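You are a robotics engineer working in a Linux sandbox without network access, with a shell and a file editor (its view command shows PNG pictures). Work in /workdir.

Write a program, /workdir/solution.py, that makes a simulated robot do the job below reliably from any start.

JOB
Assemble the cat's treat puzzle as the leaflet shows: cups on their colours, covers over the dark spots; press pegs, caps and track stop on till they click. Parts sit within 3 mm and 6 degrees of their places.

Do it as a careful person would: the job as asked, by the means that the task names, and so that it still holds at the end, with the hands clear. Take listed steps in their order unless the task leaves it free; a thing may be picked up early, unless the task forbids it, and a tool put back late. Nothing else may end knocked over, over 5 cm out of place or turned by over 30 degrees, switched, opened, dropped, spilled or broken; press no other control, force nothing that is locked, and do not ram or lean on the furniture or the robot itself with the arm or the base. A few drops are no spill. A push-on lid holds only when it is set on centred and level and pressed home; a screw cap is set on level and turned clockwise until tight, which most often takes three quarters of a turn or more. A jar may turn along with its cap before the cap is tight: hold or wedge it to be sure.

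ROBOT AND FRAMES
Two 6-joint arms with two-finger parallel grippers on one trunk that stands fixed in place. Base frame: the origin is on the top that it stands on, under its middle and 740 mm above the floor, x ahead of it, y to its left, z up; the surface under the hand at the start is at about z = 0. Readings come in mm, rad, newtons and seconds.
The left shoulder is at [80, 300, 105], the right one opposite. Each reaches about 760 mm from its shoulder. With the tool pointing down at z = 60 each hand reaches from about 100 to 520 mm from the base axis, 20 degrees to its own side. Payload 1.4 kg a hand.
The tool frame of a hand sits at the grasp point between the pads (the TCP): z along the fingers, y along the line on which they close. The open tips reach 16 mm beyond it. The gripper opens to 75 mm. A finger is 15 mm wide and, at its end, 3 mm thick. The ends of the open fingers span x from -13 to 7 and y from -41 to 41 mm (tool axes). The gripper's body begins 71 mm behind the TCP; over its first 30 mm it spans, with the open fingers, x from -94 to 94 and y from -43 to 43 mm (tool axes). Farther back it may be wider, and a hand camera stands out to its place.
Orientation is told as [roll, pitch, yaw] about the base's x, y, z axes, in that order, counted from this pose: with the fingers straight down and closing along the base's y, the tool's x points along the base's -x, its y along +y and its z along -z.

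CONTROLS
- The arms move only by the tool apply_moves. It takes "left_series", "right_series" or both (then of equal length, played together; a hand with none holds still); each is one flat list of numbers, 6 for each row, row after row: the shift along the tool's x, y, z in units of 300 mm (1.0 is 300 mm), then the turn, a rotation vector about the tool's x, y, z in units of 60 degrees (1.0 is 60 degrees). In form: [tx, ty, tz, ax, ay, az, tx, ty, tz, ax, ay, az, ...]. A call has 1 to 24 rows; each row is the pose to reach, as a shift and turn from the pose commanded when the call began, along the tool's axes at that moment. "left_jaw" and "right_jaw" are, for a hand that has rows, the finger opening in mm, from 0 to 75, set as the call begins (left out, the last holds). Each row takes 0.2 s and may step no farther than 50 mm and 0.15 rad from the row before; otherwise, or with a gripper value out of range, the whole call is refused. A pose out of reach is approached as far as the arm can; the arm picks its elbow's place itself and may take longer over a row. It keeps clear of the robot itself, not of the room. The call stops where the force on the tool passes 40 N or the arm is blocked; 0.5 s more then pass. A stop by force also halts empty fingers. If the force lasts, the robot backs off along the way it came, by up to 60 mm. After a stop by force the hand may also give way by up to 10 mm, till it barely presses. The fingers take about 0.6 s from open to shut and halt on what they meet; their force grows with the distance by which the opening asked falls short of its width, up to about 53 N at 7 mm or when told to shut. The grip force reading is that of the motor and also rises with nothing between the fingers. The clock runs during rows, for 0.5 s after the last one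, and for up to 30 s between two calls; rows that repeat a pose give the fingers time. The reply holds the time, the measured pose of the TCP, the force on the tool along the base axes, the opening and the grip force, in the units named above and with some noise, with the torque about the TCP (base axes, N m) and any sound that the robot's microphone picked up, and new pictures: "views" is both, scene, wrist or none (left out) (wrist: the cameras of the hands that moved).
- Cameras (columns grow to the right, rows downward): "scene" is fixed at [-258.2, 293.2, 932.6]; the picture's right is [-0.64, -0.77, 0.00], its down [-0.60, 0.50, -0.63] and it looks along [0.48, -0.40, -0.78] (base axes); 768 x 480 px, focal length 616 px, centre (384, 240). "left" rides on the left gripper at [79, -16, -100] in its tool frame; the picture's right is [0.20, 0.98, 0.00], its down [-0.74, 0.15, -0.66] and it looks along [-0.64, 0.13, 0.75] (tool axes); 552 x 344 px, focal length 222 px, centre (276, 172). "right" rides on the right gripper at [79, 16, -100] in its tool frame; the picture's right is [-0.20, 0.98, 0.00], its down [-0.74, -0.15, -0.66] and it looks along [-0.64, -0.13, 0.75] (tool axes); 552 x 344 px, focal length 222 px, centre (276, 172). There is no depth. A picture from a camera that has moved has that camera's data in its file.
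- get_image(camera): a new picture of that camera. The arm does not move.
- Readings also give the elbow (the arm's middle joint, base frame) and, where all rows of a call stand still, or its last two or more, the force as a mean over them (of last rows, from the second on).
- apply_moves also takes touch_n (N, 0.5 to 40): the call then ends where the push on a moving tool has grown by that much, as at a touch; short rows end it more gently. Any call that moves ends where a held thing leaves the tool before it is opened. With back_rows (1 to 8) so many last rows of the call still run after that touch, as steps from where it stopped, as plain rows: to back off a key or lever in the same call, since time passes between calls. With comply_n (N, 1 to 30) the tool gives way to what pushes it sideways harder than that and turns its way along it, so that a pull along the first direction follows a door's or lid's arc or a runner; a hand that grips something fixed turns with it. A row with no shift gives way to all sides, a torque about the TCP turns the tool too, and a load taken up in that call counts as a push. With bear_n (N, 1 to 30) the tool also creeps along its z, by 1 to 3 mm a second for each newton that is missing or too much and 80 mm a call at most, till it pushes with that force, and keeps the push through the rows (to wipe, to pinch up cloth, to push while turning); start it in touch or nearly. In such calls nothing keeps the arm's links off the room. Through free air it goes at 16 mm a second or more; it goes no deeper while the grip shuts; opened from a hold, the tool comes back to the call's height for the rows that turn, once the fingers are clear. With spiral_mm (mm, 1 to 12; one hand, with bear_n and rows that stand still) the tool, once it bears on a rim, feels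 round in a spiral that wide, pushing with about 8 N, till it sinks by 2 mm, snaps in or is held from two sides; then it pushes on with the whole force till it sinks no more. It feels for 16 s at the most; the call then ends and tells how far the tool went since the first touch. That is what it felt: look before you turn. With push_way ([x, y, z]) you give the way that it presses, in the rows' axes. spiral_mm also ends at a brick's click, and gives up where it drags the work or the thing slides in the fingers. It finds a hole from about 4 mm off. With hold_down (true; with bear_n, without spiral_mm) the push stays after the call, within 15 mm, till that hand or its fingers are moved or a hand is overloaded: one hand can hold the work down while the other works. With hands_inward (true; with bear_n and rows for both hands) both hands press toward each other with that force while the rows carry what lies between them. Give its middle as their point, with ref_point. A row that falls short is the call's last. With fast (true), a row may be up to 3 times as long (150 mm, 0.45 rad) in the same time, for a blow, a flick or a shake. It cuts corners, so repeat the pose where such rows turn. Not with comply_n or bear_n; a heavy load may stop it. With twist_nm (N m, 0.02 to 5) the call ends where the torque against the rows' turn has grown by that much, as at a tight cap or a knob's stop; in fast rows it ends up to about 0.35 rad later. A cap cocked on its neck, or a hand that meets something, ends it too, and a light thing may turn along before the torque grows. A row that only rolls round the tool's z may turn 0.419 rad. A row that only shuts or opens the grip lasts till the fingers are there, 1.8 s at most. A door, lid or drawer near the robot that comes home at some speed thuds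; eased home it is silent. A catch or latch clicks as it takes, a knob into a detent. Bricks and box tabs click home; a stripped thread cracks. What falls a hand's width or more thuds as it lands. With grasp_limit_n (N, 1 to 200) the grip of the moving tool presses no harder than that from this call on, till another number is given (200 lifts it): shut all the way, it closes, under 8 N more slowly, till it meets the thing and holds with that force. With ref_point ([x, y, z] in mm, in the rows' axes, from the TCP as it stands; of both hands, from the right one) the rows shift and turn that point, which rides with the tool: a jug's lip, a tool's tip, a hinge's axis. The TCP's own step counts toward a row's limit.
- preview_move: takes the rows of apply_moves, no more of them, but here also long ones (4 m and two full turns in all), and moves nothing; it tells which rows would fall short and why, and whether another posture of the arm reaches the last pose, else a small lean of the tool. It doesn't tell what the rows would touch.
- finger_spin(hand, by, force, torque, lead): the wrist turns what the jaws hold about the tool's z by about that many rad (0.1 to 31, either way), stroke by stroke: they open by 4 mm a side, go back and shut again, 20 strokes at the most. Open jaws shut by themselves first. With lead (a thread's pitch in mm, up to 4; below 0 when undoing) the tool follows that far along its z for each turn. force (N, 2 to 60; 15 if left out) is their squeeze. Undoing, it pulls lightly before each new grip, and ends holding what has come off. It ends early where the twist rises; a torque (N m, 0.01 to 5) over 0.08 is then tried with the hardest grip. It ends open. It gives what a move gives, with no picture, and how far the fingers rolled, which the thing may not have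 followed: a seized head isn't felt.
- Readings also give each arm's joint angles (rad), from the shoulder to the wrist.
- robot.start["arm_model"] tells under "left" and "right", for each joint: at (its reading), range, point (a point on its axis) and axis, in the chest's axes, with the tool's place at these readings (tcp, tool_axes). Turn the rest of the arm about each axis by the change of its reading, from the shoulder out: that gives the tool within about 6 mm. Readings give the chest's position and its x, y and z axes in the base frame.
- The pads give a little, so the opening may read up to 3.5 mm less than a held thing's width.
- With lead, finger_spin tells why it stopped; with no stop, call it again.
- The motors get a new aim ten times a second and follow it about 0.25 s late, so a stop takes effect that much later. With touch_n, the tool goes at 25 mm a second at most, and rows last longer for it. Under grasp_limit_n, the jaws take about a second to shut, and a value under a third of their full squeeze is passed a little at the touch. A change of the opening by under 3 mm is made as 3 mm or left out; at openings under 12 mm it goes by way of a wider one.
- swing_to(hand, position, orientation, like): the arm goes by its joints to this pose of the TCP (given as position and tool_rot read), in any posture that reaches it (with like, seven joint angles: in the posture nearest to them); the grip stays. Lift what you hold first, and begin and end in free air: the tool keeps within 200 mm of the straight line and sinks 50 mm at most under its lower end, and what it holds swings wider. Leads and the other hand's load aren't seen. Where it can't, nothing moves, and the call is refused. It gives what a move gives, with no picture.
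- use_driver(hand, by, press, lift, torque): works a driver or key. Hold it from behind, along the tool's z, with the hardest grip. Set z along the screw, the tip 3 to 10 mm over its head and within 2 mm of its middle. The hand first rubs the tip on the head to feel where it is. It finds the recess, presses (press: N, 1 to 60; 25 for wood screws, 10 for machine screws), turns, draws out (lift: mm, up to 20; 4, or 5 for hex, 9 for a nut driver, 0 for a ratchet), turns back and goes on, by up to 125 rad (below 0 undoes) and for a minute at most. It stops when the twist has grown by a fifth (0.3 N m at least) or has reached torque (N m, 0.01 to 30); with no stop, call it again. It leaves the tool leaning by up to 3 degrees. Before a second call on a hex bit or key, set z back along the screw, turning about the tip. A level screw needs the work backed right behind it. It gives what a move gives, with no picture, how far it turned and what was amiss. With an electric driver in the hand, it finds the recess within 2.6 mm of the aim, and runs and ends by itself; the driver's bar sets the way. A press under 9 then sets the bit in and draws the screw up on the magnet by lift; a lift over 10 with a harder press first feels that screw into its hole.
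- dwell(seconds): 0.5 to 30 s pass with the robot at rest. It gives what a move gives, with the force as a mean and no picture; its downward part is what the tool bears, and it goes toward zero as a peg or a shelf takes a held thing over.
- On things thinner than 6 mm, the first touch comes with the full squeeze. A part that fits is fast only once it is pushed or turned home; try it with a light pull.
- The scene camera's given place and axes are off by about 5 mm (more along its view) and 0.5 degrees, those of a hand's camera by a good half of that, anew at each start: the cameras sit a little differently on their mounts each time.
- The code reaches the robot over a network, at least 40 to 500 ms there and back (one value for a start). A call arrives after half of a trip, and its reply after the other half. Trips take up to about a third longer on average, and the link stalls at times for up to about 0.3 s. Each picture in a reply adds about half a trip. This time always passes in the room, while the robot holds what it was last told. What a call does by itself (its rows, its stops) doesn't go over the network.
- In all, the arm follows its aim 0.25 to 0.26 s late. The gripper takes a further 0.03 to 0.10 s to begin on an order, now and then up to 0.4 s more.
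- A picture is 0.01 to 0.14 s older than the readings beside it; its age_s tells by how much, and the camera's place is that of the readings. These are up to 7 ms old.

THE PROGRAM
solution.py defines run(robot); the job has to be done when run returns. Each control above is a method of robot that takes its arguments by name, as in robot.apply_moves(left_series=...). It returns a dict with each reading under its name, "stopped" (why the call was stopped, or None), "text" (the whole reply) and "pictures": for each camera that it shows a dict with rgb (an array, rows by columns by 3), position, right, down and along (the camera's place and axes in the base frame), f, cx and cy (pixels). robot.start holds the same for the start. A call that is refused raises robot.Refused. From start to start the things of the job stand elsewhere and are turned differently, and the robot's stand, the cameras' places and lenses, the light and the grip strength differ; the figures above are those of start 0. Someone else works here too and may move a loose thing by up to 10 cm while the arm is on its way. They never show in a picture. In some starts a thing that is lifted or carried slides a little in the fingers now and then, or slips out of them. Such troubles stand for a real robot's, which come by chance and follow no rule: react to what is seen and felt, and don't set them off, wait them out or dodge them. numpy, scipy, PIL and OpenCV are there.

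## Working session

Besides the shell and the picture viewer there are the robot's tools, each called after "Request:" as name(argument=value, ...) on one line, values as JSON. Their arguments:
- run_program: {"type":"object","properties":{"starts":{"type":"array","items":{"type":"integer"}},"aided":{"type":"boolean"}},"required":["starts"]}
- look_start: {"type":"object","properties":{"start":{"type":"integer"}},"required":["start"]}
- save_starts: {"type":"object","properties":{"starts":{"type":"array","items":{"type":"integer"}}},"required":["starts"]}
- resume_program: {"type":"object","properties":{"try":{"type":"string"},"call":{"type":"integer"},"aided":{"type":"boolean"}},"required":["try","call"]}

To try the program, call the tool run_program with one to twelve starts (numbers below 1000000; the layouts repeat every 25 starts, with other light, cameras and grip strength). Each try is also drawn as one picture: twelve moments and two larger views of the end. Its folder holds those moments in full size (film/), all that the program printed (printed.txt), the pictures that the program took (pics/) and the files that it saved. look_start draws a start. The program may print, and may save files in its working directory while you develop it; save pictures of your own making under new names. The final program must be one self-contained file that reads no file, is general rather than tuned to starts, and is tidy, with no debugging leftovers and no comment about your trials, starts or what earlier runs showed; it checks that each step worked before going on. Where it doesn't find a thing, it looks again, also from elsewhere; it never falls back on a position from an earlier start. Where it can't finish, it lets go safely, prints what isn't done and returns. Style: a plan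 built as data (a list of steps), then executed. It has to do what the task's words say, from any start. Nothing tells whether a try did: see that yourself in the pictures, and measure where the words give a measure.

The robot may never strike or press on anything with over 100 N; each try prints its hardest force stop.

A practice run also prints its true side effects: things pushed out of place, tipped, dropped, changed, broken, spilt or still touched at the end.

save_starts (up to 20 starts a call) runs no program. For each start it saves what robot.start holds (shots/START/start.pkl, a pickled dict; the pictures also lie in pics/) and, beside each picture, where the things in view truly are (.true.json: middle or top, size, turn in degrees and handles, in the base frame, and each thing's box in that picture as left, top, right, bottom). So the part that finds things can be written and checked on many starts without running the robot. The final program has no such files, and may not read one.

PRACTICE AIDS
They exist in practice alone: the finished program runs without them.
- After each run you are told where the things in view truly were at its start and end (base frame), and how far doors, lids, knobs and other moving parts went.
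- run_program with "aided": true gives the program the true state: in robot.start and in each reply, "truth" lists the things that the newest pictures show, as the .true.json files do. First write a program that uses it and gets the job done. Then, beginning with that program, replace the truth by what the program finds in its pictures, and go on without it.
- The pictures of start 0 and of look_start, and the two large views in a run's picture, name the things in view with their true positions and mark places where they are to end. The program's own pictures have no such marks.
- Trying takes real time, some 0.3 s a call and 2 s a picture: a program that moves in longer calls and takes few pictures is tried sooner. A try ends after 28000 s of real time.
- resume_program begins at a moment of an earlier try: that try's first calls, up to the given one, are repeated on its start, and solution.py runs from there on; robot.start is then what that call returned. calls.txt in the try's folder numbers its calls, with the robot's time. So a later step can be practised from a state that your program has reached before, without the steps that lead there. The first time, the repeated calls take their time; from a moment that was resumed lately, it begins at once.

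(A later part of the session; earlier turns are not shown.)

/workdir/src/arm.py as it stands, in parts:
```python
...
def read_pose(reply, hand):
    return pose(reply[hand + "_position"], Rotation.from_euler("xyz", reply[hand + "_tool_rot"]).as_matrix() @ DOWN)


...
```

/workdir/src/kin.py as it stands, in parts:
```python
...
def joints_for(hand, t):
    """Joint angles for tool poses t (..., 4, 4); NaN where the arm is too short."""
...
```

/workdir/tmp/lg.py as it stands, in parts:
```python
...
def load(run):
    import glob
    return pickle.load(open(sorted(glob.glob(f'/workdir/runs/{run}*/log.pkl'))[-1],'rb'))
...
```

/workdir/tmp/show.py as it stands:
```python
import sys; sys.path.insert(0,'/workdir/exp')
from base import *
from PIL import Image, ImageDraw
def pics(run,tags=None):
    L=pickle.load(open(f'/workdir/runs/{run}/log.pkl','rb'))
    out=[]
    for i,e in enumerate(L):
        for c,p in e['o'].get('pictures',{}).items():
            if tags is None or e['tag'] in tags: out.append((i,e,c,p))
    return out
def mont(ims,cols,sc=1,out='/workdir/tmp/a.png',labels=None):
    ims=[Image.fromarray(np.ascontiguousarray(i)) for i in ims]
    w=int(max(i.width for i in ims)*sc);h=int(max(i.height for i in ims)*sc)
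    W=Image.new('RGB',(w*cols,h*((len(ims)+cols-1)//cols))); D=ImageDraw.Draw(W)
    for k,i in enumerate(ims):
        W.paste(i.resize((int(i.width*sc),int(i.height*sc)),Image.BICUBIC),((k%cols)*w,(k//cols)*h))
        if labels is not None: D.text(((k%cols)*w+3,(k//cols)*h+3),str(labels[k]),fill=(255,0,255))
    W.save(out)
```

```bash
cd /workdir; cat src/room.py src/plan.py src/handle.py
```

```text
from world import *

# ---------------------------------------------------------------- keeping clear of things
PARKED = np.array([0.0, -0.35, 1.25, 1.2, 0.0, 0.0])
SPREAD = np.array([2.0, 8.0, 22.0, 42.0, 60.0])  # how far the height map is widened for each size of ball


def hand_balls(hand, opening, held=()):
    """The hand and what it holds as balls in the tool's frame: x, y, z, radius, size class."""
    balls = []
    for z, near, far, outer in [(16, 4.5, -4.5, 2.7), (10, 5.4, -9.7, 3.7), (4, 5.6, -14.7, 4.8), (-8, 4.7, -25.8, 7.2),
                                (-19, 4.8, -37, 11.4), (-31, 4.9, -50, 16), (-46, 4.5, -70, 23), (-61, 3.9, -92, 26)]:
        for x in np.linspace(near, far, 2 + int((near - far) / 17)):
            balls += [(x, side * (opening / 2 + outer), z, 0 if z > 0 else 2, 0 if z > 0 else 1) for side in (-1, 1)]
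    balls += [(x, y, -82, 19, 2) for x in (-78, -44, -12) for y in (-36, 0, 36)]
    side = -1 if hand == "left" else 1
    balls += [(84, 19 * side, -111, 19, 2), (40, 10 * side, -112, 12, 2), (-44, 0, -128, 34, 3), (-44, 0, -166, 38, 3)]
    for points in held:
        balls += [(*points[k], 0, 1) for k in np.unique((points @ np.r_[np.eye(3), block(*[(-1, 1)] * 3), -np.eye(3)].T).argmax(0))]
    return np.array(balls)


def from_segment(points, a, b):
    along = b - a
    share = np.clip(((points - a) * along).sum(-1) / ((along * along).sum(-1) + 1e-9), 0, 1)
    return np.linalg.norm(points - a - share[..., None] * along, axis=-1)


class Room:
    """A height map of the table with all that stands on it, but for one part."""

    CELL, LOW, SIZE = 2.0, np.array([-300.0, -1100.0]), (560, 1100)

    def __init__(self, world, without=None):
        self.world = world
        board = world.gauge.board()
        bodies = [carry(board, s.points) for s in BOARD] + world.leaflet_bodies()
        bodies += [lathe([(55, 0), (55, 20)]), lathe([(40, 0), (40, 100)])]
        for x, y in ARM_BASE.values():
            bodies += [block((x - 100, x + 100), (y - 100, y + 100), (0, 3)), block((x - 39, x + 43), (y - 96, y + 96), (0, 60))]
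        for part in world.parts:
            if part is not without:
                bodies += [carry(board @ part.t if part.mounted else part.t, s.points) for s in part.shapes]
        heights = np.full(self.SIZE, 255, np.uint8)
        self.paint(heights, block((-260, 745), (min(board[1, 3] - 740, -420), max(board[1, 3] + 740, 420)), (0,)))
        for points in sorted(bodies, key=lambda p: p[:, 2].max()):
            self.paint(heights, points)
        discs = [cv2.getStructuringElement(cv2.MORPH_ELLIPSE, (int(2 * r / self.CELL) + 1,) * 2) for r in SPREAD]
        self.maps = np.array([cv2.dilate(heights, disc) for disc in discs]).astype(np.int16)
        self.maps[self.maps == 255] = 2000

    def paint(self, heights, points):
        corners = cv2.convexHull(np.round((points[:, :2] - self.LOW)[:, ::-1] / self.CELL).astype(np.int32))
        cv2.fillConvexPoly(heights, corners, int(np.clip(np.round(points[:, 2].max()), 0, 255)))

    def height(self, points, size):
        cells = np.clip(np.round((points[..., :2] - self.LOW) / self.CELL).astype(int), 0, np.array(self.SIZE) - 1)
        return self.maps[size, cells[..., 0], cells[..., 1]]

    def clearance(self, hand, q, balls):
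        """For postures q (n, 6): the height above things straight below, the same for things nearby, and the gap to the robot."""
        shoulder, elbow, knuckle, tool = arm_frames(hand, q)
        wrist = tool[:, :3, 3] - tool[:, :3, :3] @ TCP_FROM_WRIST
        inward = np.cross(np.cross((0, 0, 1), unit(shoulder - np.r_[ARM_BASE[hand], 105])), unit(wrist - knuckle))
        links = np.stack([wrist - 58 * inward, knuckle, 0.7 * knuckle + 0.3 * elbow, 0.35 * knuckle + 0.65 * elbow, elbow], 1)
        points = np.concatenate([carry(tool, balls[:, :3]), links], 1).astype(np.float32)
        radii, sizes = np.r_[balls[:, 3], [40] * 5], np.r_[balls[:, 4], [3] * 5].astype(int)
        bottoms = points[..., 2] - radii
        near = self.height(points, sizes + 1)
        other = self.world.arms[HANDS[1 - HANDS.index(hand)]]
        joints = list(arm_frames(other.hand, other.q)[:3]) + [other.tool[:3, 3]]
        rods = [(np.array([28.0, 0, 0]), np.array([-112.0, 0, 400]), 25)] + [(a, b, 75) for a, b in zip(joints, joints[1:])]
        gap = np.full(len(q), 60.0)
        for a, b, radius in rods:
            close = from_segment(points[:, -7:], a, b).min(1) < radius + 260
            gap[close] = np.minimum(gap[close], (from_segment(points[close], a, b) - radii).min(1) - radius)
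        close = from_segment(tool[:, :3, 3], shoulder, elbow) < 290
        own = np.minimum(from_segment(points[close, :-4], shoulder[close, None], elbow[close, None]) - 42,
                         np.linalg.norm(points[close, :-4] - np.r_[ARM_BASE[hand], 100], axis=-1) - 66)
        gap[close] = np.minimum(gap[close], (own - radii[:-4]).min(1))
        return (bottoms - self.height(points, sizes)).min(1), np.where((near > 3) | (sizes > 0), bottoms - near, 99).min(1), gap

    def posture_costs(self, hand, tools, balls, rise=40):
        """The cost of working at each tool pose and coming down onto it from above; infinite where that can't be done."""
        low, high = joints_for(hand, tools), joints_for(hand, shifted(tools, (0, 0, rise)))
        margin = np.minimum(joint_margin(low), joint_margin(high))
        costs = np.full(len(tools), np.inf)
        can = np.flatnonzero((margin > 0.05) & (np.abs(high - low).max(-1, initial=0, where=margin[:, None] > 0) < 0.7))
        if len(can):
            below, nearby, gap = self.clearance(hand, low[can], balls)
            gap = np.minimum(gap, self.clearance(hand, high[can], balls[::3])[2])
            cost = 3 * ramp(margin[can], 0.2, 0.05) + 3 * ramp(nearby, 6, -10) + 5 * ramp(gap, 22, 5)
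            costs[can] = np.where((below > -0.5) & (gap > 5), cost, np.inf)
        return costs

    def route(self, hand, start, goal, balls):
        """A joint path from start to goal that keeps clear, as low and short as it can be; None if there is none."""
        def raised(q, by):
            up = joints_for(hand, shifted(forward(hand, q), (0, 0, by)))
            return np.clip(up, JOINT_LOW + 0.05, JOINT_HIGH - 0.05) if np.isfinite(up).all() else q - (0, by / 600, 0, 0, 0, 0)

        ways = [[raised(start, a), raised(goal, b)] for a, b in ((0, 0), (25, 25), (50, 10), (10, 50), (55, 55), (90, 90), (140, 140), (200, 200))]
        for lean, elbow in ((0.1, 1.4), (-0.2, 1.3), (0.5, 0.9)):
            high = [np.array([q[0], lean, elbow, 1.3, 0, q[5]]) for q in (start, goal)]
            ways += [[raised(start, by), *vias, raised(goal, by)] for by in (10, 70) for vias in (high, [np.mean(high, 0)])]
        best = (np.inf, None)
        for way in ways:
            stops = [start, *way, goal]
            path = np.concatenate([np.linspace(a, b, 2 + int((np.abs(b - a) * (1, 1, 1, 0.6, 0.5, 0.3)).max() / 0.025))[1:] for a, b in zip(stops, stops[1:])])
            if len(path) < best[0]:
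                below, nearby, gap = self.clearance(hand, path, balls)
                cost = len(path) + (8 * ramp(nearby, 16, -5) + 12 * ramp(below, 16, 0) + 4 * ramp(gap, 25, 5)).sum()
                if below.min() > min(1, below[0] - 1) and gap.min() > min(4, gap[0] - 1) and cost < best[0]:
                    best = (cost, path)
        return best[1]
from room import *

# ---------------------------------------------------------------- choosing holds, and stops on the table in between
PAD = np.array([-1.0, 0.0, 11.5])  # the point between the fingertips that goes on a part's grip point
YAWS = deg(np.arange(0, 360, 15))
LEANS = (-53, -45, -30, -15, 0, 15, 30, 37, 45)
BETWEEN = (np.arange(24)[:, None] - np.arange(24)) % 24
REGRASP = 14.0
UP, SIDE, OVER = range(3)


def hold_of(part, yaw, lean):
    """The tool's pose in the part's frame."""
    axes = tool_axes(yaw, lean)
    return pose(part.grip - axes @ PAD, axes)


def rest_of(t):
    return UP if t[2, 2] > 0.7 else OVER if t[2, 2] < -0.7 else SIDE


def turned_to(t, direction):
    """A round part's pose, turned about its axis till its y axis lies nearest to that direction."""
    x, y, _ = t[:3, :3].T @ direction
    return t @ pose(rotation=rot(2, np.arctan2(-x, y)))


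class Transfer:
    """The cheapest way for a part from where it lies to its poses on the board, over free spots where it is taken anew.

    A mode is a way of resting (the part's tilt) together with a lean of the tool."""

    def __init__(self, world, part, goals):
        self.world, self.part, self.goals = world, part, goals
        self.room = Room(world, part)
        self.balls = {hand: hand_balls(hand, part.width + 13) for hand in HANDS}
        self.tilts = {UP: (0,), SIDE: (0, 90, -90), OVER: (0, 90, -90, 180)}[rest_of(part.t)]
        self.modes = [(tilt, lean) for tilt in self.tilts for lean in LEANS]
        tilts, leans = np.array(self.modes).T
        self.rests = np.abs(tilts) // 90
        misfit = np.abs(wrap(deg((leans - tilts)[:, None] - (leans - tilts))))
        links = np.where(misfit < deg(9), misfit * 25, np.inf)
        self.turnable = np.where((self.rests[:, None] != SIDE) | (np.arange(24) == 0), 0, np.inf)
        self.spots = self.free_spots()
        costs = self.costs_at(self.spots)
        last = np.full((2, len(self.modes), 24), np.inf)
        for n, hand in enumerate(HANDS):
            for m, lean in enumerate(LEANS):
                if abs(lean) <= 30:
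                    last[n, m] = self.goal_costs(hand, hold_of(part, YAWS, deg(lean)))
        last = last.reshape(2, len(self.modes), part.symmetry, -1).min(2)
        self.holding = last = np.tile(last, part.symmetry)
        for _ in range(3):
            picks = (costs[..., None] + (self.holding + self.turnable)[:, None][..., BETWEEN]).min((0, 3))
            self.lying = REGRASP + np.stack([picks[:, self.rests == rest].min(1, initial=np.inf) for rest in range(3)], 1)
            if part.round:
                self.lying[:, ::2] = self.lying[:, ::2].min(-1, keepdims=True)
            puts = (costs[..., None] + self.lying[:, self.rests][..., BETWEEN]).min((1, 3)) + self.turnable
            self.holding = np.minimum(last, (links[..., None] + puts[:, None]).min(2))

    def free_spots(self):
        """Up to 28 places on the table, roomy ones first, spread over both arms' reach."""
        grid = np.stack(np.meshgrid(np.arange(120, 560, 20.0), self.world.gauge.x[-2] + np.arange(-540, 541, 20.0)), -1).reshape(-1, 2)
        free = cv2.distanceTransform((self.room.maps[0] == 0).astype(np.uint8), cv2.DIST_L2, 5) * Room.CELL
        space = free[tuple(np.round((grid - Room.LOW) / Room.CELL).astype(int).T)]
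        reach = np.min([np.linalg.norm(grid - base, axis=1) for base in ARM_BASE.values()], 0)
        worth = np.minimum(space, 110) - 0.1 * np.abs(reach - 290)
        spots = []
        for k in np.argsort(-worth):
            apart = all(np.linalg.norm(grid[k] - s) > 65 for s in spots)
            if space[k] > np.linalg.norm((self.part.points - self.part.grip)[:, :2], axis=1).max() + 24 and apart and len(spots) < 28:
                spots.append(grid[k])
        return np.array(spots)

    def tools_at(self, places, turn=0.0):
        """Tool poses for each place, mode and yaw."""
        return np.stack([self.part.resting(places[:, None], turn + YAWS + np.pi * (tilt < 0), deg(tilt)) @ hold_of(self.part, 0, deg(lean - tilt))
                         for tilt, lean in self.modes], 1)

    def costs_at(self, places, turn=0.0):
        tools = self.tools_at(places, turn)
        costs = np.array([self.room.posture_costs(hand, tools.reshape(-1, 4, 4), self.balls[hand]) for hand in HANDS])
        return costs.reshape(2, *tools.shape[:3]) + (np.array(self.modes)[:, 1:] / 30) ** 2

    def goal_costs(self, hand, holds, turn=np.eye(4)):
        tools = [self.world.gauge.board() @ goal @ turn @ holds for goal in self.goals]
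        balls = hand_balls(hand, self.part.width + 9)
        return np.max([self.room.posture_costs(hand, t, balls) + (np.arccos(np.clip(-t[:, 2, 2], -1, 1)) / 0.17) ** 2 for t in tools], 0)

    def picks(self):
        """The ways to take the part, best first: cost, hand, tool pose and the width between the fingers."""
        part, rest = self.part, rest_of(self.part.t)
        turn = np.arctan2(*part.t[1::-1, 2 if rest == SIDE else 0])
        place = carry(part.t, part.grip)[None]
        after = self.holding + self.turnable
        after = after.min(-1, keepdims=True) if part.round and rest != SIDE else after
        costs = self.costs_at(place, turn)[:, 0] + after + np.where(self.rests == rest, 0, np.inf)[:, None]
        tools = self.tools_at(place, turn)[0]
        options = [(costs[n, m, k], HANDS[n], tools[m, k], part.width) for n, m, k in np.argwhere(np.isfinite(costs))]
        if rest == SIDE and part.round:
            leans = np.tile(LEANS, 2)
            axes = tool_axes(turn + np.repeat([-1, 1], len(LEANS)) * np.pi / 2, deg(leans))
            tools = pose(carry(part.t, (0, 0, part.length / 2)) - axes @ PAD, axes)
            for hand in HANDS:
                costs = self.room.posture_costs(hand, tools, hand_balls(hand, part.length + 13)) + (leans / 30) ** 2
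                options += [(cost + self.lying[:, SIDE].min() + 2 * REGRASP, hand, t, part.length) for cost, t in zip(costs, tools)]
        return sorted((o for o in options if np.isfinite(o[0])), key=lambda o: o[0])

    def puts(self, hand, held):
        """Where to bring a part with the pose `held` in the tool's frame, best first: cost, whether it is the goal, turn or pose."""
        part, hold = self.part, inv(held)
        turns = pose(rotation=rot(2, np.arange(part.symmetry) * 2 * np.pi / part.symmetry))
        options = [(cost, True, turn) for cost, turn in zip(self.goal_costs(hand, hold, turns), turns)]
        for tilt in self.tilts:
            for off in (0, -8, 8) if part.round else (0,):
                poses = part.resting(self.spots[:, None], YAWS + np.pi * (tilt < 0), deg(tilt + off)).reshape(-1, 4, 4)
                tools = poses @ hold
                costs = self.room.posture_costs(hand, tools, self.balls[hand]) + self.lying[:, abs(tilt) // 90].ravel() + abs(off) / 2
                costs += np.linalg.norm(tools[:, :2, 3] - self.world.arms[hand].tool[:2, 3], axis=1) / 250
                options += [(costs[k], False, poses[k]) for k in np.argsort(costs)[:6]]
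        return sorted((o for o in options if np.isfinite(o[0])), key=lambda o: o[0])
from plan import *

# ---------------------------------------------------------------- taking, carrying and setting down
RISE = np.array([0.0, 0.0, 40.0])


class Trouble(Exception):
    """Something did not go as planned; the step is begun anew from what is seen then."""


class Hands:
    """Moves of the two arms, one at a time, and the part that is in hand."""

    def __init__(self, world):
        self.world, self.gauge = world, world.gauge
        self.arm = self.part = self.held = None

    def held_bodies(self):
        return [carry(self.held, s.points) for s in self.part.shapes] if self.part else []

    def look(self):
        return self.world.picture(self.arm, self.held_bodies())

    def use(self, hand):
        if self.arm is not None and self.arm.hand != hand:
            self.travel(PARKED, Room(self.world), look=False)
        self.arm = self.world.arms[hand]

    def travel(self, goal, room, jaw=None, look=True):
        """Go to these joint angles by a clear way."""
        arm = self.arm
        path = room.route(arm.hand, arm.q, goal, hand_balls(arm.hand, max(arm.opening, jaw or 0), self.held_bodies()))
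        if path is None:
            raise Trouble("no clear way")
        arm.follow(path, rest=int(look), look=look, jaw=jaw)
        if arm.halted:
            raise Trouble("the arm was stopped on its way")

    def go(self, tool, room, jaw=None):
        goal = joints_for(self.arm.hand, tool)
        if joint_margin(goal) < 0.01:
            raise Trouble("out of reach")
        self.travel(goal, room, jaw)

    def slide(self, tool, speed=14, look=False, **options):
        """Go straight to a tool pose, as far as the joints allow."""
        path = self.arm.line(tool)
        path = path[:np.r_[joint_margin(path) > 0.005, False].argmin()]
        if len(path):
            self.arm.follow(path, speed, rest=int(look), look=look, **options)

    def grasp(self, part, t, tool, width):
        """Come down on a part that lies at t, shut the fingers and lift it."""
        arm = self.arm
        self.slide(shifted(tool, (0, 0, 1)))
        if arm.halted or arm.settle(tool, PAD, within=1.0, tries=2) > 4:
            raise Trouble("the hand did not get down to the part")
        arm.stay(3, jaw=0, grasp_limit_n=part.squeeze)
        held = inv(arm.tool) @ t
        self.width = arm.opening
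        if not width - 6 < arm.opening < width + 4:
            raise Trouble("the fingers did not close on the part")
        if part.round and width == part.width:
            held = turned_to(held, (0, 1, 0))
        held[1, 3] -= carry(held, part.grip if width == part.width else (0, 0, part.length / 2))[1]
        self.part, self.held = part, held
        self.slide(shifted(tool, RISE), look=True)
        self.sight_held(self.look(), 1.5)

    def sight_held(self, picture, doubt):
        """Bring the part's pose in the hand up to date from the picture."""
        tool = inv(self.gauge.mount(self.arm.hand))
        spread = in_own_axes(self.held, doubt * np.array([1, 0.7, 0.7]), doubt * np.array([0.015, 0.03, 0.03]))
        fit = fit_outline(picture, self.part.shapes, tool @ self.held, spread, (5, 3, 2, 2), hidden=picture.gripper)
        self.held = inv(tool) @ fit.t
        return fit

    def release(self, clear=13):
        arm = self.arm
        self.part.t = arm.tool @ self.held
        arm.stay(2, jaw=self.width + clear + 2, free=False)
        self.part = self.held = None
        self.slide(shifted(arm.tool, RISE), look=True)

    def set_down(self, t, room):
        """Put the part in hand on the table at the pose t."""
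        tool = t @ inv(self.held)
        self.go(shifted(tool, RISE * 0.6), room)
        self.sight_held(self.look(), 0.7)
        tool = t @ inv(self.held)
        self.slide(shifted(tool, (0, 0, 1)), 10)
        self.arm.settle(shifted(tool, (0, 0, -0.7)), PAD, within=1.0, tries=1)
        self.release()
```

```bash
cd /workdir; cat exp/ex.py exp/dev.py solution.py tmp/lg.py tmp/m.py tmp/lay.py; ls runs; cat tmp/t2.py
```

```text
import sys; sys.path.insert(0,'/workdir/exp')
from dev import *
from world import *
from PIL import Image
def overlay(pic,items,name,sc=2,crop=None):
    im=cv2.resize((pic.rgb*255).astype(np.uint8),None,fx=sc,fy=sc,interpolation=cv2.INTER_CUBIC)
    for S,t,hid in items:
        pts,n,o=outline(pic,S,t,hid)
        for p in pic.project(carry(t,pts)): cv2.circle(im,tuple(np.round((p+.5)*sc-.5).astype(int).tolist()),0,(255,0,255),-1)
    Image.fromarray(im[::-1,::-1]).save(name)
def hop(arm,T,z=120,**k):
    def up(T):
        for zz in np.arange(max(z,T[2,3]),T[2,3]-1,-5):
            U=T.copy();U[2,3]=zz
            if joint_margin(joints_for(arm.hand,U))>0.04: return U
        return T
    a,b=up(arm.tool),up(T)
    p1=arm.line(a); qb=joints_for(arm.hand,b)
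    return arm.follow(np.r_[p1,np.linspace(p1[-1],qb,30),arm.line(T,b)],**k)
def view_pose(cam_at,target,mount,yaw,lean):
    R=tool_axes(yaw,lean); C=R@mount[:3,:3]
    d=cam_at; c=np.array(target,float)-C[:,2]*d
    return pose(c-R@mount[:3,3],R)
def calibrate(W,hand,n=5,say=True):
    arm=W.arms[hand]; g=W.gauge; B=g.board(); rng=np.random.default_rng(0); cands=[]
    for _ in range(1500):
        T=view_pose(rng.uniform(200,320),carry(B,[rng.uniform(-90,90),rng.uniform(-30,30),0]),g.mount(hand),rng.uniform(-np.pi,np.pi),rng.uniform(-.3,.6))
        q=joints_for(hand,T)
        if joint_margin(q)>0.08 and T[2,3]>100 and T[0,3]<480 and np.hypot(*T[:2,3])>200 and np.hypot(*(T[:2,3]-ARM_BASE[hand]))>200: cands.append((q,T))
    Q=np.array([c[0] for c in cands]); pick=[np.linalg.norm(Q-np.median(Q,0),axis=1).argmin()]
    while len(pick)<n: pick.append(np.min([np.linalg.norm((Q-Q[i])*[1,1,1,1,1,.5],axis=1) for i in pick],0).argmax())
    for k,i in enumerate(pick):
        hop(arm,cands[i][1],rest=1,look=True,jaw=75); P=W.picture(arm); ff=W.sight_fingers(arm,P); P=W.picture(arm)
        before=arm.tool; f=W.sight_board(P,search=k<2); d=untwist(inv(before)@arm.tool)
        if say: print('cal',k,'fing %.2f'%ff.share,'board',f.agree,f.seen,'corr',d[:3].round(1),np.degrees(d[3:]).round(1),'miss',(before[:3,3]-cands[i][1][:3,3]).round(1))
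def setup(robot):
    r=Log(robot); W=World(r); P=Picture(robot.start['pictures']['scene'])
    b=match_board(P,P.place,deg(np.arange(0,360,8))); b=match_board(P,P.place,b[3]+deg(np.arange(-6,7,2))); W.gauge.set_board(*b[1:])
    return r,W
def truth_pose(t,kind):
    yaw=deg(t['yaw']); c=np.array(t['centre'],float)
    if t['tilt']<5:
        T=pose((c[0],c[1],t['foot_top_z'][0]),rot(2,yaw))
        return T@pose((-23,0,0)) if kind=='cover' else T
    return None
GRIP={'slider':(0,0,23),'cover':(44,0,18.5),'cap':(0,0,11.5),'peg':(0,0,23),'stop':(0,0,32),'cup':(0,0,36)}
def hold_for(kind,phi,lean,pad=(-1,0,8)):
    R=tool_axes(phi,lean); return pose(np.array(GRIP[kind],float)-R@np.array(pad,float),R)
def best_phi(hand,kind,Ts,lean=0,prefer=None):
    ph=deg(np.arange(0,360,5)); m=[]
    for p in ph: m.append(min(joint_margin(joints_for(hand,shifted(T@hold_for(kind,p,lean),[0,0,z]))) for T in Ts for z in (0,45)))
    m=np.minimum(m,0.15)
    if prefer is not None: m=m-0.01*np.abs(wrap(ph-prefer))
    return ph[np.argmax(m)],max(m)
def pick(W,arm,part,hold,opening=40,limit=200,name='p'):
    hop(arm,shifted(part.t@hold,[0,0,45]),rest=1,look=True,jaw=opening); P=W.picture(arm)
    f=W.sight_part(P,part,part.t,(10,10,.5),(.005,.005,.2),reach=25); print(name,'part',f.agree,f.seen,(f.pose[:3,3]-part.t[:3,3]).round(1)); overlay(P,[(part.shapes,f.t,P.gripper)],name+'_pre.png')
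    G=f.pose@hold; arm.follow(arm.line(shifted(G,[0,0,15])),speed=20); e=arm.settle(shifted(G,[0,0,15]),(0,0,10),within=1)
    arm.follow(arm.line(G),speed=10); e=arm.settle(G,(0,0,10),within=.7); 
    arm.stay(5,jaw=0,grasp_limit_n=limit,look=True); print(' at',round(e,1),'open',arm.opening,'force',arm.reply[arm.hand+'_grip_force'],(arm.tool[:3,3]-G[:3,3]).round(1))
    held=inv(arm.tool)@f.pose
    arm.follow(arm.line(shifted(G,[0,0,45])),speed=20,rest=1,look=True)
    return sight_held(W,arm,part,held,name+'_held')[0]
def sight_held(W,arm,part,held,name,shift=(1.5,1.5,.7),turn=(.03,.03,.05)):
    P=W.picture(arm,[carry(held,s.points) for s in part.shapes]); tool=inv(W.gauge.mount(arm.hand))
    f=fit_outline(P,part.shapes,tool@held,np.r_[shift,turn],(6,4,2.5,2),hidden=P.gripper)
    new=inv(tool)@f.t; d=untwist(inv(held)@new); print(' held',f.agree,f.seen,d[:3].round(1),np.degrees(d[3:]).round(1),end='')
    fb=W.sight_board(P); print(' board',fb.agree,fb.seen)
    overlay(P,[(part.shapes,f.t,P.gripper),(BOARD,fb.t,P.hidden)],name+'.png'); return new,P
def where(W,arm,held):
    t=inv(W.gauge.board())@arm.tool@held; return np.r_[t[:3,3],np.degrees(Rotation.from_matrix(t[:3,:3]).as_euler('xyz'))].round(1)
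from handle import *
sys.path.insert(0,'/workdir/tmp')
from lay import things
from t2 import part_of
def setup2(robot,s,leaf):
    r,W=setup(robot); W.leaflet=leaf; W.parts=[part_of(t) for t in things(s) if 'board' not in t['name']]
    return r,W,Hands(W)
def show(H,P,name,extra=()):
    items=[(BOARD,inv(P.model(H.gauge.x))@H.gauge.board(),P.hidden)]+list(extra)
    if H.part: items.append((H.part.shapes,inv(H.gauge.mount(H.arm.hand))@H.held,P.gripper))
    overlay(P,items,name+'.png')
def fetch(H,part,goals,name):
    W=H.world
    for k in range(5):
        tr=Transfer(W,part,goals); cost,hand,tool,width=tr.picks()[0]; H.use(hand); hold=inv(part.t)@tool
        H.go(shifted(tool,RISE),Room(W),width+15); P=H.look(); f=W.sight_part(P,part,part.t,(10,10,.5),(.01,.01,.2),reach=25)
        print(name,k,'cost %.0f'%cost,hand,'part',f.agree,f.seen,(f.pose[:3,3]-part.t[:3,3]).round(1),end=' '); show(H,P,f'{name}{k}pre',[(part.shapes,f.t,P.gripper)])
        t=turned_to(f.pose,part.t[:3,1]) if part.round else f.pose
        H.grasp(part,t,t@hold,width); P=H.look(); f=H.sight_held(P,.5); show(H,P,f'{name}{k}held')
        d=untwist(hold@H.held); print('open',H.width,'held',f.agree,f.seen,d[:3].round(1),np.degrees(d[3:]).round(1))
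        cost,final,t=tr.puts(hand,H.held)[0]
        if final: return t,tr.room
        H.set_down(t,tr.room); P=H.look(); t=part.resting(carry(t,part.grip),np.arctan2(*t[1::-1,2 if rest_of(t)==SIDE else 0]),rest_of(t)*np.pi/2)
        f=W.sight_part(P,part,t,(5,5,.5),(.01,.01,.1),reach=10); part.t=t; print('   put',t[:3,3].round(),rest_of(t),f.agree,f.seen,(f.pose[:3,3]-t[:3,3]).round(1)); show(H,P,f'{name}{k}put',[(part.shapes,f.t,P.gripper)])
def at(H,goal):
    t=inv(H.gauge.board()@goal)@H.arm.tool@H.held; return np.r_[t[:3,3],np.degrees(Rotation.from_matrix(t[:3,:3]).as_euler('xyz'))].round(1)
def relook(H,name=None,doubt=.5):
    P=H.look(); fb=H.world.sight_board(P); f=H.sight_held(P,doubt)
    if name: show(H,P,name)
    return '%d/%d %d/%d'%(fb.agree,fb.seen,f.agree,f.seen)
def sounds(o):
    keys=('clock','left_','right_','chest','right joints','left joints')
    return ' / '.join(l for l in o['text'].split('\n') if not l.startswith(keys))[:250]
def align(H,goal,z,room,name):
    T=lambda z: shifted(H.gauge.board()@goal,(0,0,z))@inv(H.held)
    H.go(T(z+18),room); print('  hover',relook(H,name+'h'),at(H,goal))
    H.slide(T(z),10); H.arm.settle(T(z),H.held[:3,3],tries=2); print('  low',relook(H,name+'l'),at(H,goal))
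    H.arm.settle(T(z),H.held[:3,3]); print('  set',at(H,goal)); return T
import sys,pickle,time
sys.path.insert(0,'/workdir/src')
import numpy as np
np.set_printoptions(precision=2,suppress=True,linewidth=200)
class Log:
    """wraps robot, logs every call"""
    def __init__(s,robot):
        s._r=robot; s.log=[]; s.tag=''; s.start=robot.start; s.Refused=robot.Refused; s.truth={}; s.n=0
        s.note(robot.start)
    def note(s,o):
        s.last_truth=o.get('truth') or getattr(s,'last_truth',None)
    def __getattr__(s,name):
        f=getattr(s._r,name)
        def g(**k):
            o=f(**k); s.n+=1; s.note(o); s.log.append(dict(n=s.n,name=name,args=k,tag=s.tag,o=o)); return o
        return g
    def save(s): pickle.dump(dict(start=s.start,log=s.log),open('log.pkl','wb'))
import sys; sys.path.insert(0,'/workdir/exp')
from ex import *
def run(robot):
    r,W,H=setup2(robot,0,pose((552,-276,0),rot(2,-.05)))
    try:
        H.use('left'); H.use('right'); calibrate(W,'right',say=False)
        S=[p for p in W.parts if p.kind=='slider']
        for k,(part,u) in enumerate(zip(S[1:],(-127,-83))):
            turn,room=fetch(H,part,[pose((x,-64,0)) for x in (26,-50,u)],'s%d'%k)
            G=lambda u:pose((u,-64,0))@turn
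            align(H,G(26),2,room,'s%d'%k)
            for x in (22,12,-10,-60,u):
                H.slide(W.gauge.board()@G(x)@inv(H.held),6,look=True); print(x,relook(H,'s%d_%d'%(k,x)),at(H,G(x)),H.arm.reply['right_ft_force'],sounds(H.arm.reply))
            H.release(); part.t=G(u); part.mounted=True
        for k,part in enumerate([p for p in W.parts if p.kind=='peg' and p.t[1,3]>-600][:2]):
            goal=pose((*PINS[k],0)); turn,room=fetch(H,part,[goal],'p%d'%k); goal=goal@turn
            T=align(H,goal,10,room,'p%d'%k); arm=H.arm
            for z in (5,0,-4):
                H.slide(T(z),4,look=True,free=False); print(z,relook(H,'p%d_%d'%(k,z)),at(H,goal),arm.reply['right_ft_force'],sounds(arm.reply))
            if k==0:
                aim=arm.aim.copy(); J=jacobian('right',arm.q,H.held[:3,3])[:3]
                for F in (4,8,12,16,20,25,30,0):
                    q0=arm.read; arm.send([aim+J.T@[0,0,-F]/STIFFNESS]*3,free=False,look=True); print('F',F,relook(H,'p%d_F%d'%(k,F)),at(H,goal),arm.reply['right_mean force'],((arm.aim-arm.read)*1000).round(),sounds(arm.reply))
            else:
                for F in (10,20,30):
                    arm.stay(8,bear_n=F,free=False,look=True); print('bear',F,relook(H,'p%d_F%d'%(k,F)),at(H,goal),arm.reply['right_mean force'],sounds(arm.reply))
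            H.release(9); part.t=goal; part.mounted=True
    finally: r.save()
import sys,pickle; sys.path.insert(0,'/workdir/exp')
from ex import *
def load(run):
    import glob
    return pickle.load(open(sorted(glob.glob(f'/workdir/runs/{run}*/log.pkl'))[-1],'rb'))
def extra(o):
    keys=('clock','left_','right_','chest','right joints','left joints')
    return ' / '.join(l for l in o['text'].split('\n') if not l.startswith(keys))
if __name__=='__main__':
    L=load(sys.argv[1])['log']; a,b=int(sys.argv[2]),int(sys.argv[3])
    for e in L[a-1:b]:
        h='left' if 'left_series' in e['args'] or e['args'].get('hand')=='left' else 'right'; o=e['o']
        if 'clock' not in o: print(e['n'],e['name']); continue
        s=np.reshape(e['args'].get(h+'_series',np.zeros(6)),(-1,6))
        print(e['n'],e['tag'],h[0],len(s),(s[-1]*[300,300,300,60,60,60]).round(1),o[h+'_position'],joints_for(h,read_pose(o,h)),o[h+'_ft_force'],o[h+'_opening'],o['stopped'] or '',extra(o)[:300])
import sys
from PIL import Image,ImageDraw
# m.py cols scale crop(x0,y0,x1,y1 or -) files...
cols=int(sys.argv[1]); sc=float(sys.argv[2]); crop=None if sys.argv[3]=='-' else tuple(map(int,sys.argv[3].split(',')))
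ims=[(f,Image.open(f).convert('RGB')) for f in sys.argv[4:]]
ims=[(f,i.crop(crop) if crop else i) for f,i in ims]
w=int(max(i.width for f,i in ims)*sc);h=int(max(i.height for f,i in ims)*sc)
W=Image.new('RGB',(w*cols,h*((len(ims)+cols-1)//cols))); D=ImageDraw.Draw(W)
for k,(f,i) in enumerate(ims):
    W.paste(i.resize((int(i.width*sc),int(i.height*sc)),Image.BICUBIC),((k%cols)*w,(k//cols)*h)); D.text(((k%cols)*w+3,(k//cols)*h+3),f[-28:],fill=(255,255,0))
W.save('/workdir/tmp/a.png')
import json,pickle,numpy as np,sys
from PIL import Image,ImageDraw
def things(s):
    out={}
    for ss in (s,s+25):
        for c in ('scene','left','right'):
            try: T=json.load(open(f'/workdir/shots/{ss}/pics/000_{c}.true.json'))['things']
            except: continue
            for t in T: out[(t['name'],tuple(t['centre'][:2]))]=t
    return list(out.values())
if __name__=='__main__':
  W=Image.new('RGB',(5*400,5*230),'white'); D=ImageDraw.Draw(W)
  col=dict(red='red',yellow='gold',green='green',blue='blue',teal='teal',swivel='purple',track='black',pivot='gray',orange='orange')
  for s in range(25):
    ox,oy=(s%5)*400+200,(s//5)*230+185; f=lambda x,y:(ox-y*.2,oy-x*.2); T=things(s); d=pickle.load(open(f'/workdir/shots/{s}/start.pkl','rb'))
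    D.rectangle([ox-199,oy-184,ox+199,oy+44],outline='lightgray'); D.text((ox-195,oy-180),f'{s} n={len(T)-1}',fill='black')
    for p in [(60,300),(60,-300),(0,0)]: x,y=f(*p); D.ellipse([x-9,y-9,x+9,y+9],outline='black')
    for h in('left','right'): x,y=f(*d[h+'_position'][:2]); D.line([x-5,y,x+5,y],fill='magenta'); D.line([x,y-5,x,y+5],fill='magenta')
    for t in T:
        c=t['centre']
        if 'board' in t['name']:
            a=np.radians(t['yaw']); R=np.array([[np.cos(a),-np.sin(a)],[np.sin(a),np.cos(a)]]); D.polygon([f(*(c[:2]+R@np.array(v))) for v in[(-180,-100),(180,-100),(180,100),(-180,100)]],outline='brown'); x,y=f(*(c[:2]+R@np.array([122,32]))); D.ellipse([x-8,y-8,x+8,y+8],outline='orange')
        else: x,y=f(*c[:2]); r=t['size'][0]*.1+1; D.ellipse([x-r,y-r,x+r,y+r],fill=col.get(t['name'].split()[0],'pink'))
  W.save('a.png')
002_start1
004_start1
005_start1
006_start0
007_start11
007_start25
008_start10
009_start10
010_start0
011_start0
011_start1
011_start10
011_start11
012_start25
import sys; sys.path.insert(0,'/workdir/src')
from plan import *
import pickle,time
from lay import things
np.set_printoptions(precision=2,suppress=True,linewidth=200)
NAMES={'slider':('slider','teal'),'stop':('stop','black'),'cover':('cover','purple'),'cap':('cap','white'),'peg':('peg','orange')}
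def part_of(t):
    w=t['name'].split(); kind,col=NAMES.get(w[-1],('cup',w[0])); p=Part(kind,col); c=np.array(t['centre'],float); yaw=deg(t['yaw'])
    if t['tilt']<20: p.t=pose((c[0],c[1],t['foot_top_z'][0]),rot(2,yaw))@pose((-23*(kind=='cover'),0,0))
    else: p.t=pose(c,rot(2,yaw)@rot(1,deg(t['tilt'])))@pose((0,0,-p.length/2))
    return p
def goals(p):
    if p.kind=='slider': return [pose((u,-64,0)) for u in (26,-50,-127)]
    if p.kind=='stop': return [pose((*STOP_HOLE,-10))]
    if p.kind=='cover': return [pose((*POSTS[0],0))]
    if p.kind=='cap': return [pose((*POSTS[0],8))]
    if p.kind=='peg': return [pose((*PINS[1],0))]
    return [pose((*WELLS[p.colour],-18))]
if __name__=='__main__':
 for s in map(int,sys.argv[1:]):
    class R: start=pickle.load(open(f'/workdir/shots/{s}/start.pkl','rb'))
    W=World(R); T=things(s); b=[t for t in T if 'board' in t['name']][0]
    W.gauge.set_board(*b['centre'][:2],deg(b['yaw'])); W.leaflet=pose((545,b['centre'][1],0))
    for a in W.arms.values(): a.read=PARKED
    W.parts=[part_of(t) for t in T if t is not b]; print(s,end=': ')
    for p in W.parts:
        t0=time.time(); tr=Transfer(W,p,goals(p)); pk=tr.picks()
        print(p.kind,'%.0f%s'%(pk[0][0],pk[0][1][0]) if pk else ('NONE',p.t[:2,3].round()),end=', ')
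    print('%.1fs'%(time.time()-t0),len(tr.spots))
```

View /workdir/start0/pics/000_scene.png

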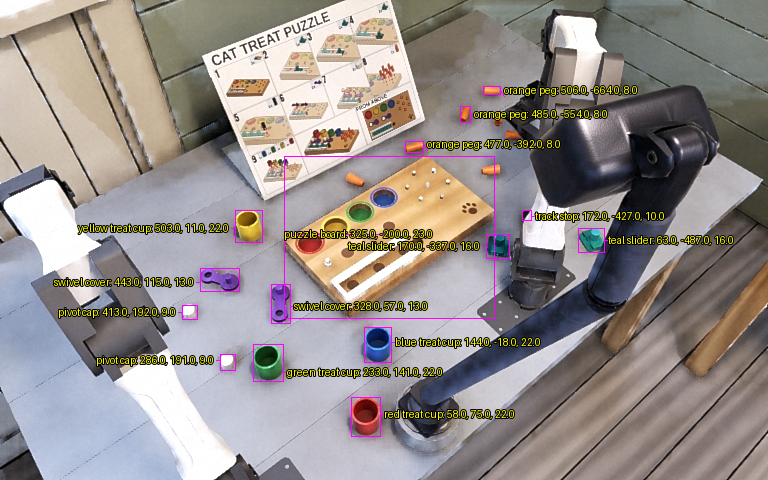

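```bash
cd /workdir; ls -t tmp | head -60; ls pics | head; ls runs/012_start25 | head -80
```

```text
a.png
m.py
__pycache__
t3.py
t2.py
lay.py
selfc2.py
selfc.py
lg.py
t1.py
paw.py
fba.py
leaf.npy
leaf.py
stiff.py
b.png
pba2.py
pba.py
cal2.py
cal.pkl
cal.py
ba.py
tri.py
col.py
show.py
geo.py
mont.py
c0.png
m24.png
m20.png
m16.png
m12.png
m8.png
m4.png
m0.png
calls.txt
film
film.png
log.pkl
p00held.png
p00pre.png
p00put.png
p01pre.png
pics
printed.txt
s00held.png
s00pre.png
s0_-10.png
s0_-127.png
s0_-60.png
s0_12.png
s0_22.png
s0h.png
s0l.png
s10held.png
s10pre.png
s1_-10.png
s1_-60.png
s1_-83.png
s1_12.png
s1_22.png
s1h.png
s1l.png
solution.py
```

```bash
cd /workdir; cat tmp/leaf.py | head -40; ls runs/006_start0/pics | head -100 | tr '\n' ' '
```

```text
from show import *
from see import *
from scipy.optimize import least_squares
# hand-picked corners TL,TR,BR,BL of the sheet in scene pictures
C={1:[(1242-768,122),(1357-768,203),(1296-768,291),None],3:[(1219-768,537-480),(1403-768,629-480),(1335-768,730-480),None],
 10:[(1288/2*0+519,578-480),(621,691-480),(538,776-480),None],15:[(1257-768,519-480),(1436-768,624-480),(1349-768,724-480),None],
 8:[(236,92),(374,6),None,(293,203)],9:[(935-768,136),(1076-768,8),(1111-768,130),None],0:[(202,55),None,(425,120),(265,199)],16:[(159,84),(290,8),(348,120),None],19:[(1297-768,492-480),(1451-768,657-480),None,(1219-768,600-480)]}
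P={s:Picture(pickle.load(open(f'../shots/{s}/start.pkl','rb'))['pictures']['scene']) for s in C}
def corners(z,k):
    w,l,a=z[:3]; x,y,yaw=z[3+3*k:6+3*k]
    return carry(pose((x,y,0),rot(2,yaw)),[(l*np.cos(a),w/2,l*np.sin(a)),(l*np.cos(a),-w/2,l*np.sin(a)),(0,-w/2,0),(0,w/2,0)])
def res(z):
    r=[]
    for k,s in enumerate(C):
        px=P[s].project(carry(inv(P[s].place),corners(z,k)))
        r+=[px[i]-c for i,c in enumerate(C[s]) if c]
    return np.ravel(r)
f=least_squares(res,np.r_[400,300,1.0,np.ravel([[560,y,0] for y in (0,200,-200,200,300,-100,-200,-150,0)])],x_scale='jac'); print(f.x[:2],np.degrees(f.x[2]),np.abs(f.fun).max()); print(dict(zip(C,(f.x[3:].reshape(-1,3)*[1,1,57.3]).round(0).tolist())))
w,l,a=f.x[:3]; ims=[]
for k,s in enumerate(C):
    px=P[s].project(carry(inv(P[s].place),corners(f.x,k)))
    H=cv2.getPerspectiveTransform(np.float32(px),np.float32([(0,0),(w,0),(w,l),(0,l)])); ims.append(cv2.warpPerspective(P[s].rgb,H,(int(w),int(l))))
med=np.median([i/np.percentile(i,85,axis=(0,1)) for i in ims],0); np.save('leaf.npy',med); mont([(np.clip(med,0,1)*255).astype(np.uint8)],1,1)
000_left.json 000_left.png 000_right.json 000_right.png 000_scene.json 000_scene.png 006_right.json 006_right.png 009_right.json 009_right.png 013_right.json 013_right.png 017_right.json 017_right.png 021_right.json 021_right.png 025_right.json 025_right.png 029_right.json 029_right.png 033_right.json 033_right.png 037_right.json 037_right.png 040_right.json 040_right.png 044_right.json 044_right.png 048_right.json 048_right.png 052_right.json 052_right.png 056_right.json 056_right.png 060_right.json 060_right.png 065_right.json 065_right.png 069_right.json 069_right.png 072_right.json 072_right.png 076_right.json 076_right.png 080_right.json 080_right.png 084_right.json 084_right.png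 088_right.json 088_right.png 091_right.json 091_right.png 095_right.json 095_right.png 099_right.json 099_right.png 102_right.json 102_right.png 106_left.json 106_left.png 110_left.json 110_left.png 114_left.json 114_left.png 117_left.json 117_left.png 121_left.json 121_left.png 124_left.json 124_left.png 128_left.json 128_left.png 131_left.json 131_left.png 135_left.json 135_left.png 138_left.json 138_left.png 142_left.json 142_left.png 145_left.json 145_left.png 149_left.json 149_left.png 152_left.json 152_left.png 155_left.json 155_left.png 163_left.json 163_left.png 164_right.json 164_right.png 166_left.json 166_left.png 167_right.json 167_right.png 168_left.json 168_left.png 169_right.json 169_right.png 
```

View /workdir/tmp/b.png

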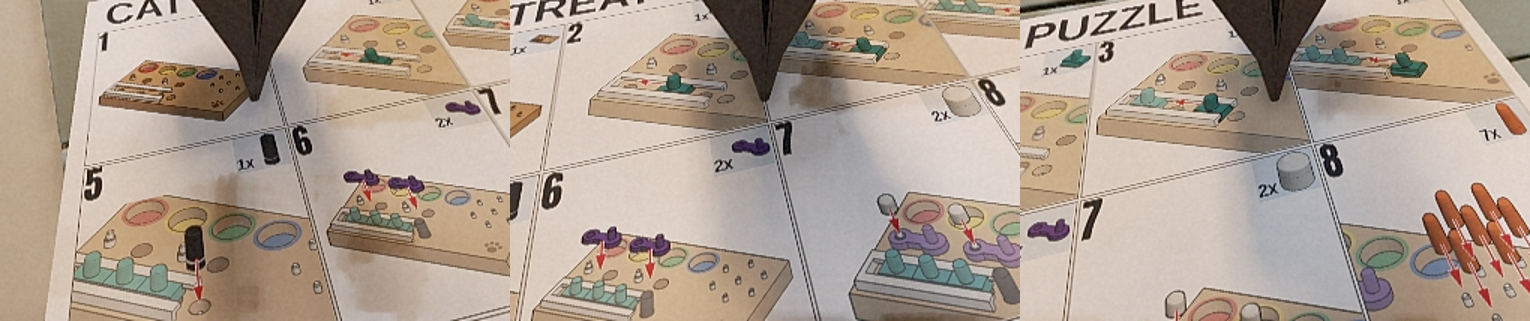

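```bash
cd /workdir/tmp; cat ../runs/012_start25/printed.txt | tail -22 | cut -c1-250; python - <<'E'
from lg import *
L=load('012')['log']
for e in L[-14:]:
    o=e['o']; h='right'
    t=read_pose(o,h); 
    pg=[(x['centre'],x['tilt']) for x in o.get('truth',[]) if 'peg' in x['name'] and np.linalg.norm(np.array(x['centre'])-t[:3,3])<70] if o.get('truth') else None
    print(e['n'],len(e['args'].get('right_series',[]))//6,t[:3,3].round(1),'zaxis',t[:3,2],'xaxis',t[:3,0],joints_for(h,t),o['right_ft_force'],o['right_opening'],pg)
E
```

```text
  set [-0.2 -0.2  2.   0.2  0.3 -0.2]
22 36/369 40/74 [ 0.6  0.2  0.2  0.1 -0.3  0. ] [-0.1, -1.2, 0.8] 
12 39/390 44/74 [-0.2 -0.3  0.2 -0.  -0.2  0.3] [-0.8, -1.3, -0.1] 
-10 38/451 48/73 [-4.4  0.7 -0.2 -0.2  1.5 -0.6] [-0.4, -1.7, 0.5] 
-60 113/747 2/73 [ 2.1 -0.3  0.1  0.  -0.5 -0.2] [-0.8, -3.0, -2.5] 
-83 169/750 0/71 [ 0.2 -0.3  0.6  0.1 -0.   0.1] [-0.1, -1.4, -1.8] 
p0 0 cost 18 right part 61 65 [ 3.5 24.7  1.1] open 16.0 held 13 18 [-0.5 -0.3 -0.3] [  1.   -1.7 179.4]
   put [ 420. -482.    0.] 0 0 29 [ 0. -0.  0.]
p0 1 cost 0 right part 2 43 [-6.  -8.3  0.1] Traceback (most recent call last):
  File "<frozen runpy>", line 203, in _run_module_as_main
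  File "<frozen runpy>", line 88, in _run_code
  File "solution.py", line 16, in run
    goal=pose((*PINS[k],0)); turn,room=fetch(H,part,[goal],'p%d'%k); goal=goal@turn
                                       ~~~~~^^^^^^^^^^^^^^^^^^^^^^^
  File "/workdir/exp/ex.py", line 90, in fetch
    H.grasp(part,t,t@hold,width); P=H.look(); f=H.sight_held(P,.5); show(H,P,f'{name}{k}held')
    ~~~~~~~^^^^^^^^^^^^^^^^^^^^^
  File "/workdir/src/handle.py", line 62, in grasp
    raise Trouble("the fingers did not close on the part")
handle.Trouble: the fingers did not close on the part
50 4 [ 475.1 -551.3   28.7] zaxis [ 0.4  -0.63 -0.66] xaxis [-0.36  0.56 -0.75] [-0.44  0.43  1.88  0.07 -0.41  0.39] [0.4, 0.1, 2.2] 31.2 [([485.0, -554.0, 8.0], 94)]
51 2 [ 474.8 -550.7   27. ] zaxis [ 0.4  -0.63 -0.66] xaxis [-0.36  0.56 -0.75] [-0.44  0.43  1.89  0.06 -0.41  0.39] [-0.2, 0.5, 3.3] 31.2 [([485.0, -554.0, 8.0], 94)]
52 3 [ 473.5 -551.1   26.6] zaxis [ 0.4  -0.64 -0.66] xaxis [-0.36  0.55 -0.75] [-0.44  0.43  1.89  0.07 -0.42  0.39] [-2.4, -0.3, 1.8] 16.0 [([480.0, -555.0, 8.0], 94)]
53 5 [ 473.3 -551.5   59.9] zaxis [ 0.39 -0.63 -0.67] xaxis [-0.36  0.57 -0.74] [-0.44  0.38  1.8   0.22 -0.41  0.4 ] [-0.4, 0.9, -2.3] 16.0 [([481.0, -554.0, 40.0], 93)]
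54 20 [ 406.  -513.8   55.8] zaxis [ 0.5   0.39 -0.77] xaxis [0.53 0.56 0.63] [-0.9   0.54  1.68  0.92  0.69  1.45] [0.1, -1.1, 1.3] 16.0 [([419.0, -505.0, 50.0], 7)]
55 4 [ 406.8 -516.2   34.5] zaxis [ 0.5   0.39 -0.77] xaxis [0.53 0.56 0.63] [-0.91  0.58  1.71  0.85  0.69  1.46] [0.0, 0.4, 3.9] 16.0 [([420.0, -508.0, 29.0], 7)]
56 2 [ 408.3 -515.    34.5] zaxis [ 0.5   0.39 -0.77] xaxis [0.53 0.56 0.63] [-0.9   0.58  1.71  0.84  0.69  1.46] [0.0, 0.7, 5.6] 16.0 [([420.0, -508.0, 29.0], 7)]
57 2 [ 407.9 -515.4   34.3] zaxis [ 0.5   0.39 -0.77] xaxis [0.53 0.56 0.63] [-0.9   0.58  1.71  0.85  0.69  1.46] [-1.5, 0.7, 5.3] 31.2 [([380.0, -528.0, 8.0], 94)]
58 5 [ 406.9 -512.5   67.4] zaxis [ 0.49  0.41 -0.77] xaxis [0.54 0.55 0.64] [-0.9   0.54  1.64  0.98  0.69  1.47] [0.1, 0.5, -1.5] 30.8 [([380.0, -528.0, 8.0], 94)]
59 9 [ 416.1 -510.8   73.1] zaxis [ 0.01 -0.04 -1.  ] xaxis [ 0.75  0.66 -0.02] [-0.63  0.48  1.43  1.2  -0.03  1.79] [-0.8, 0.2, 1.2] 30.8 []
60 4 [ 409.2 -517.9   35. ] zaxis [ 0.01 -0.05 -1.  ] xaxis [ 0.74  0.67 -0.03] [-0.65  0.51  1.54  1.06 -0.04  1.75] [1.1, -0.5, 1.5] 30.8 [([380.0, -528.0, 8.0], 94)]
61 2 [ 409.  -518.4   33.5] zaxis [ 0.01 -0.05 -1.  ] xaxis [ 0.74  0.67 -0.03] [-0.65  0.51  1.55  1.05 -0.04  1.75] [2.8, -0.8, 0.2] 30.8 [([380.0, -528.0, 8.0], 94)]
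62 2 [ 411.1 -520.1   36.8] zaxis [ 0.02 -0.06 -1.  ] xaxis [ 0.74  0.67 -0.03] [-0.65  0.5   1.55  1.04 -0.04  1.75] [-0.1, 0.8, -2.0] 30.8 [([380.0, -528.0, 8.0], 94)]
63 3 [ 413.  -521.3   38.8] zaxis [ 0.03 -0.07 -1.  ] xaxis [ 0.74  0.67 -0.02] [-0.65  0.5   1.54  1.04 -0.04  1.75] [-0.5, 1.3, -1.7] 0.0 [([380.0, -528.0, 8.0], 94)]
```

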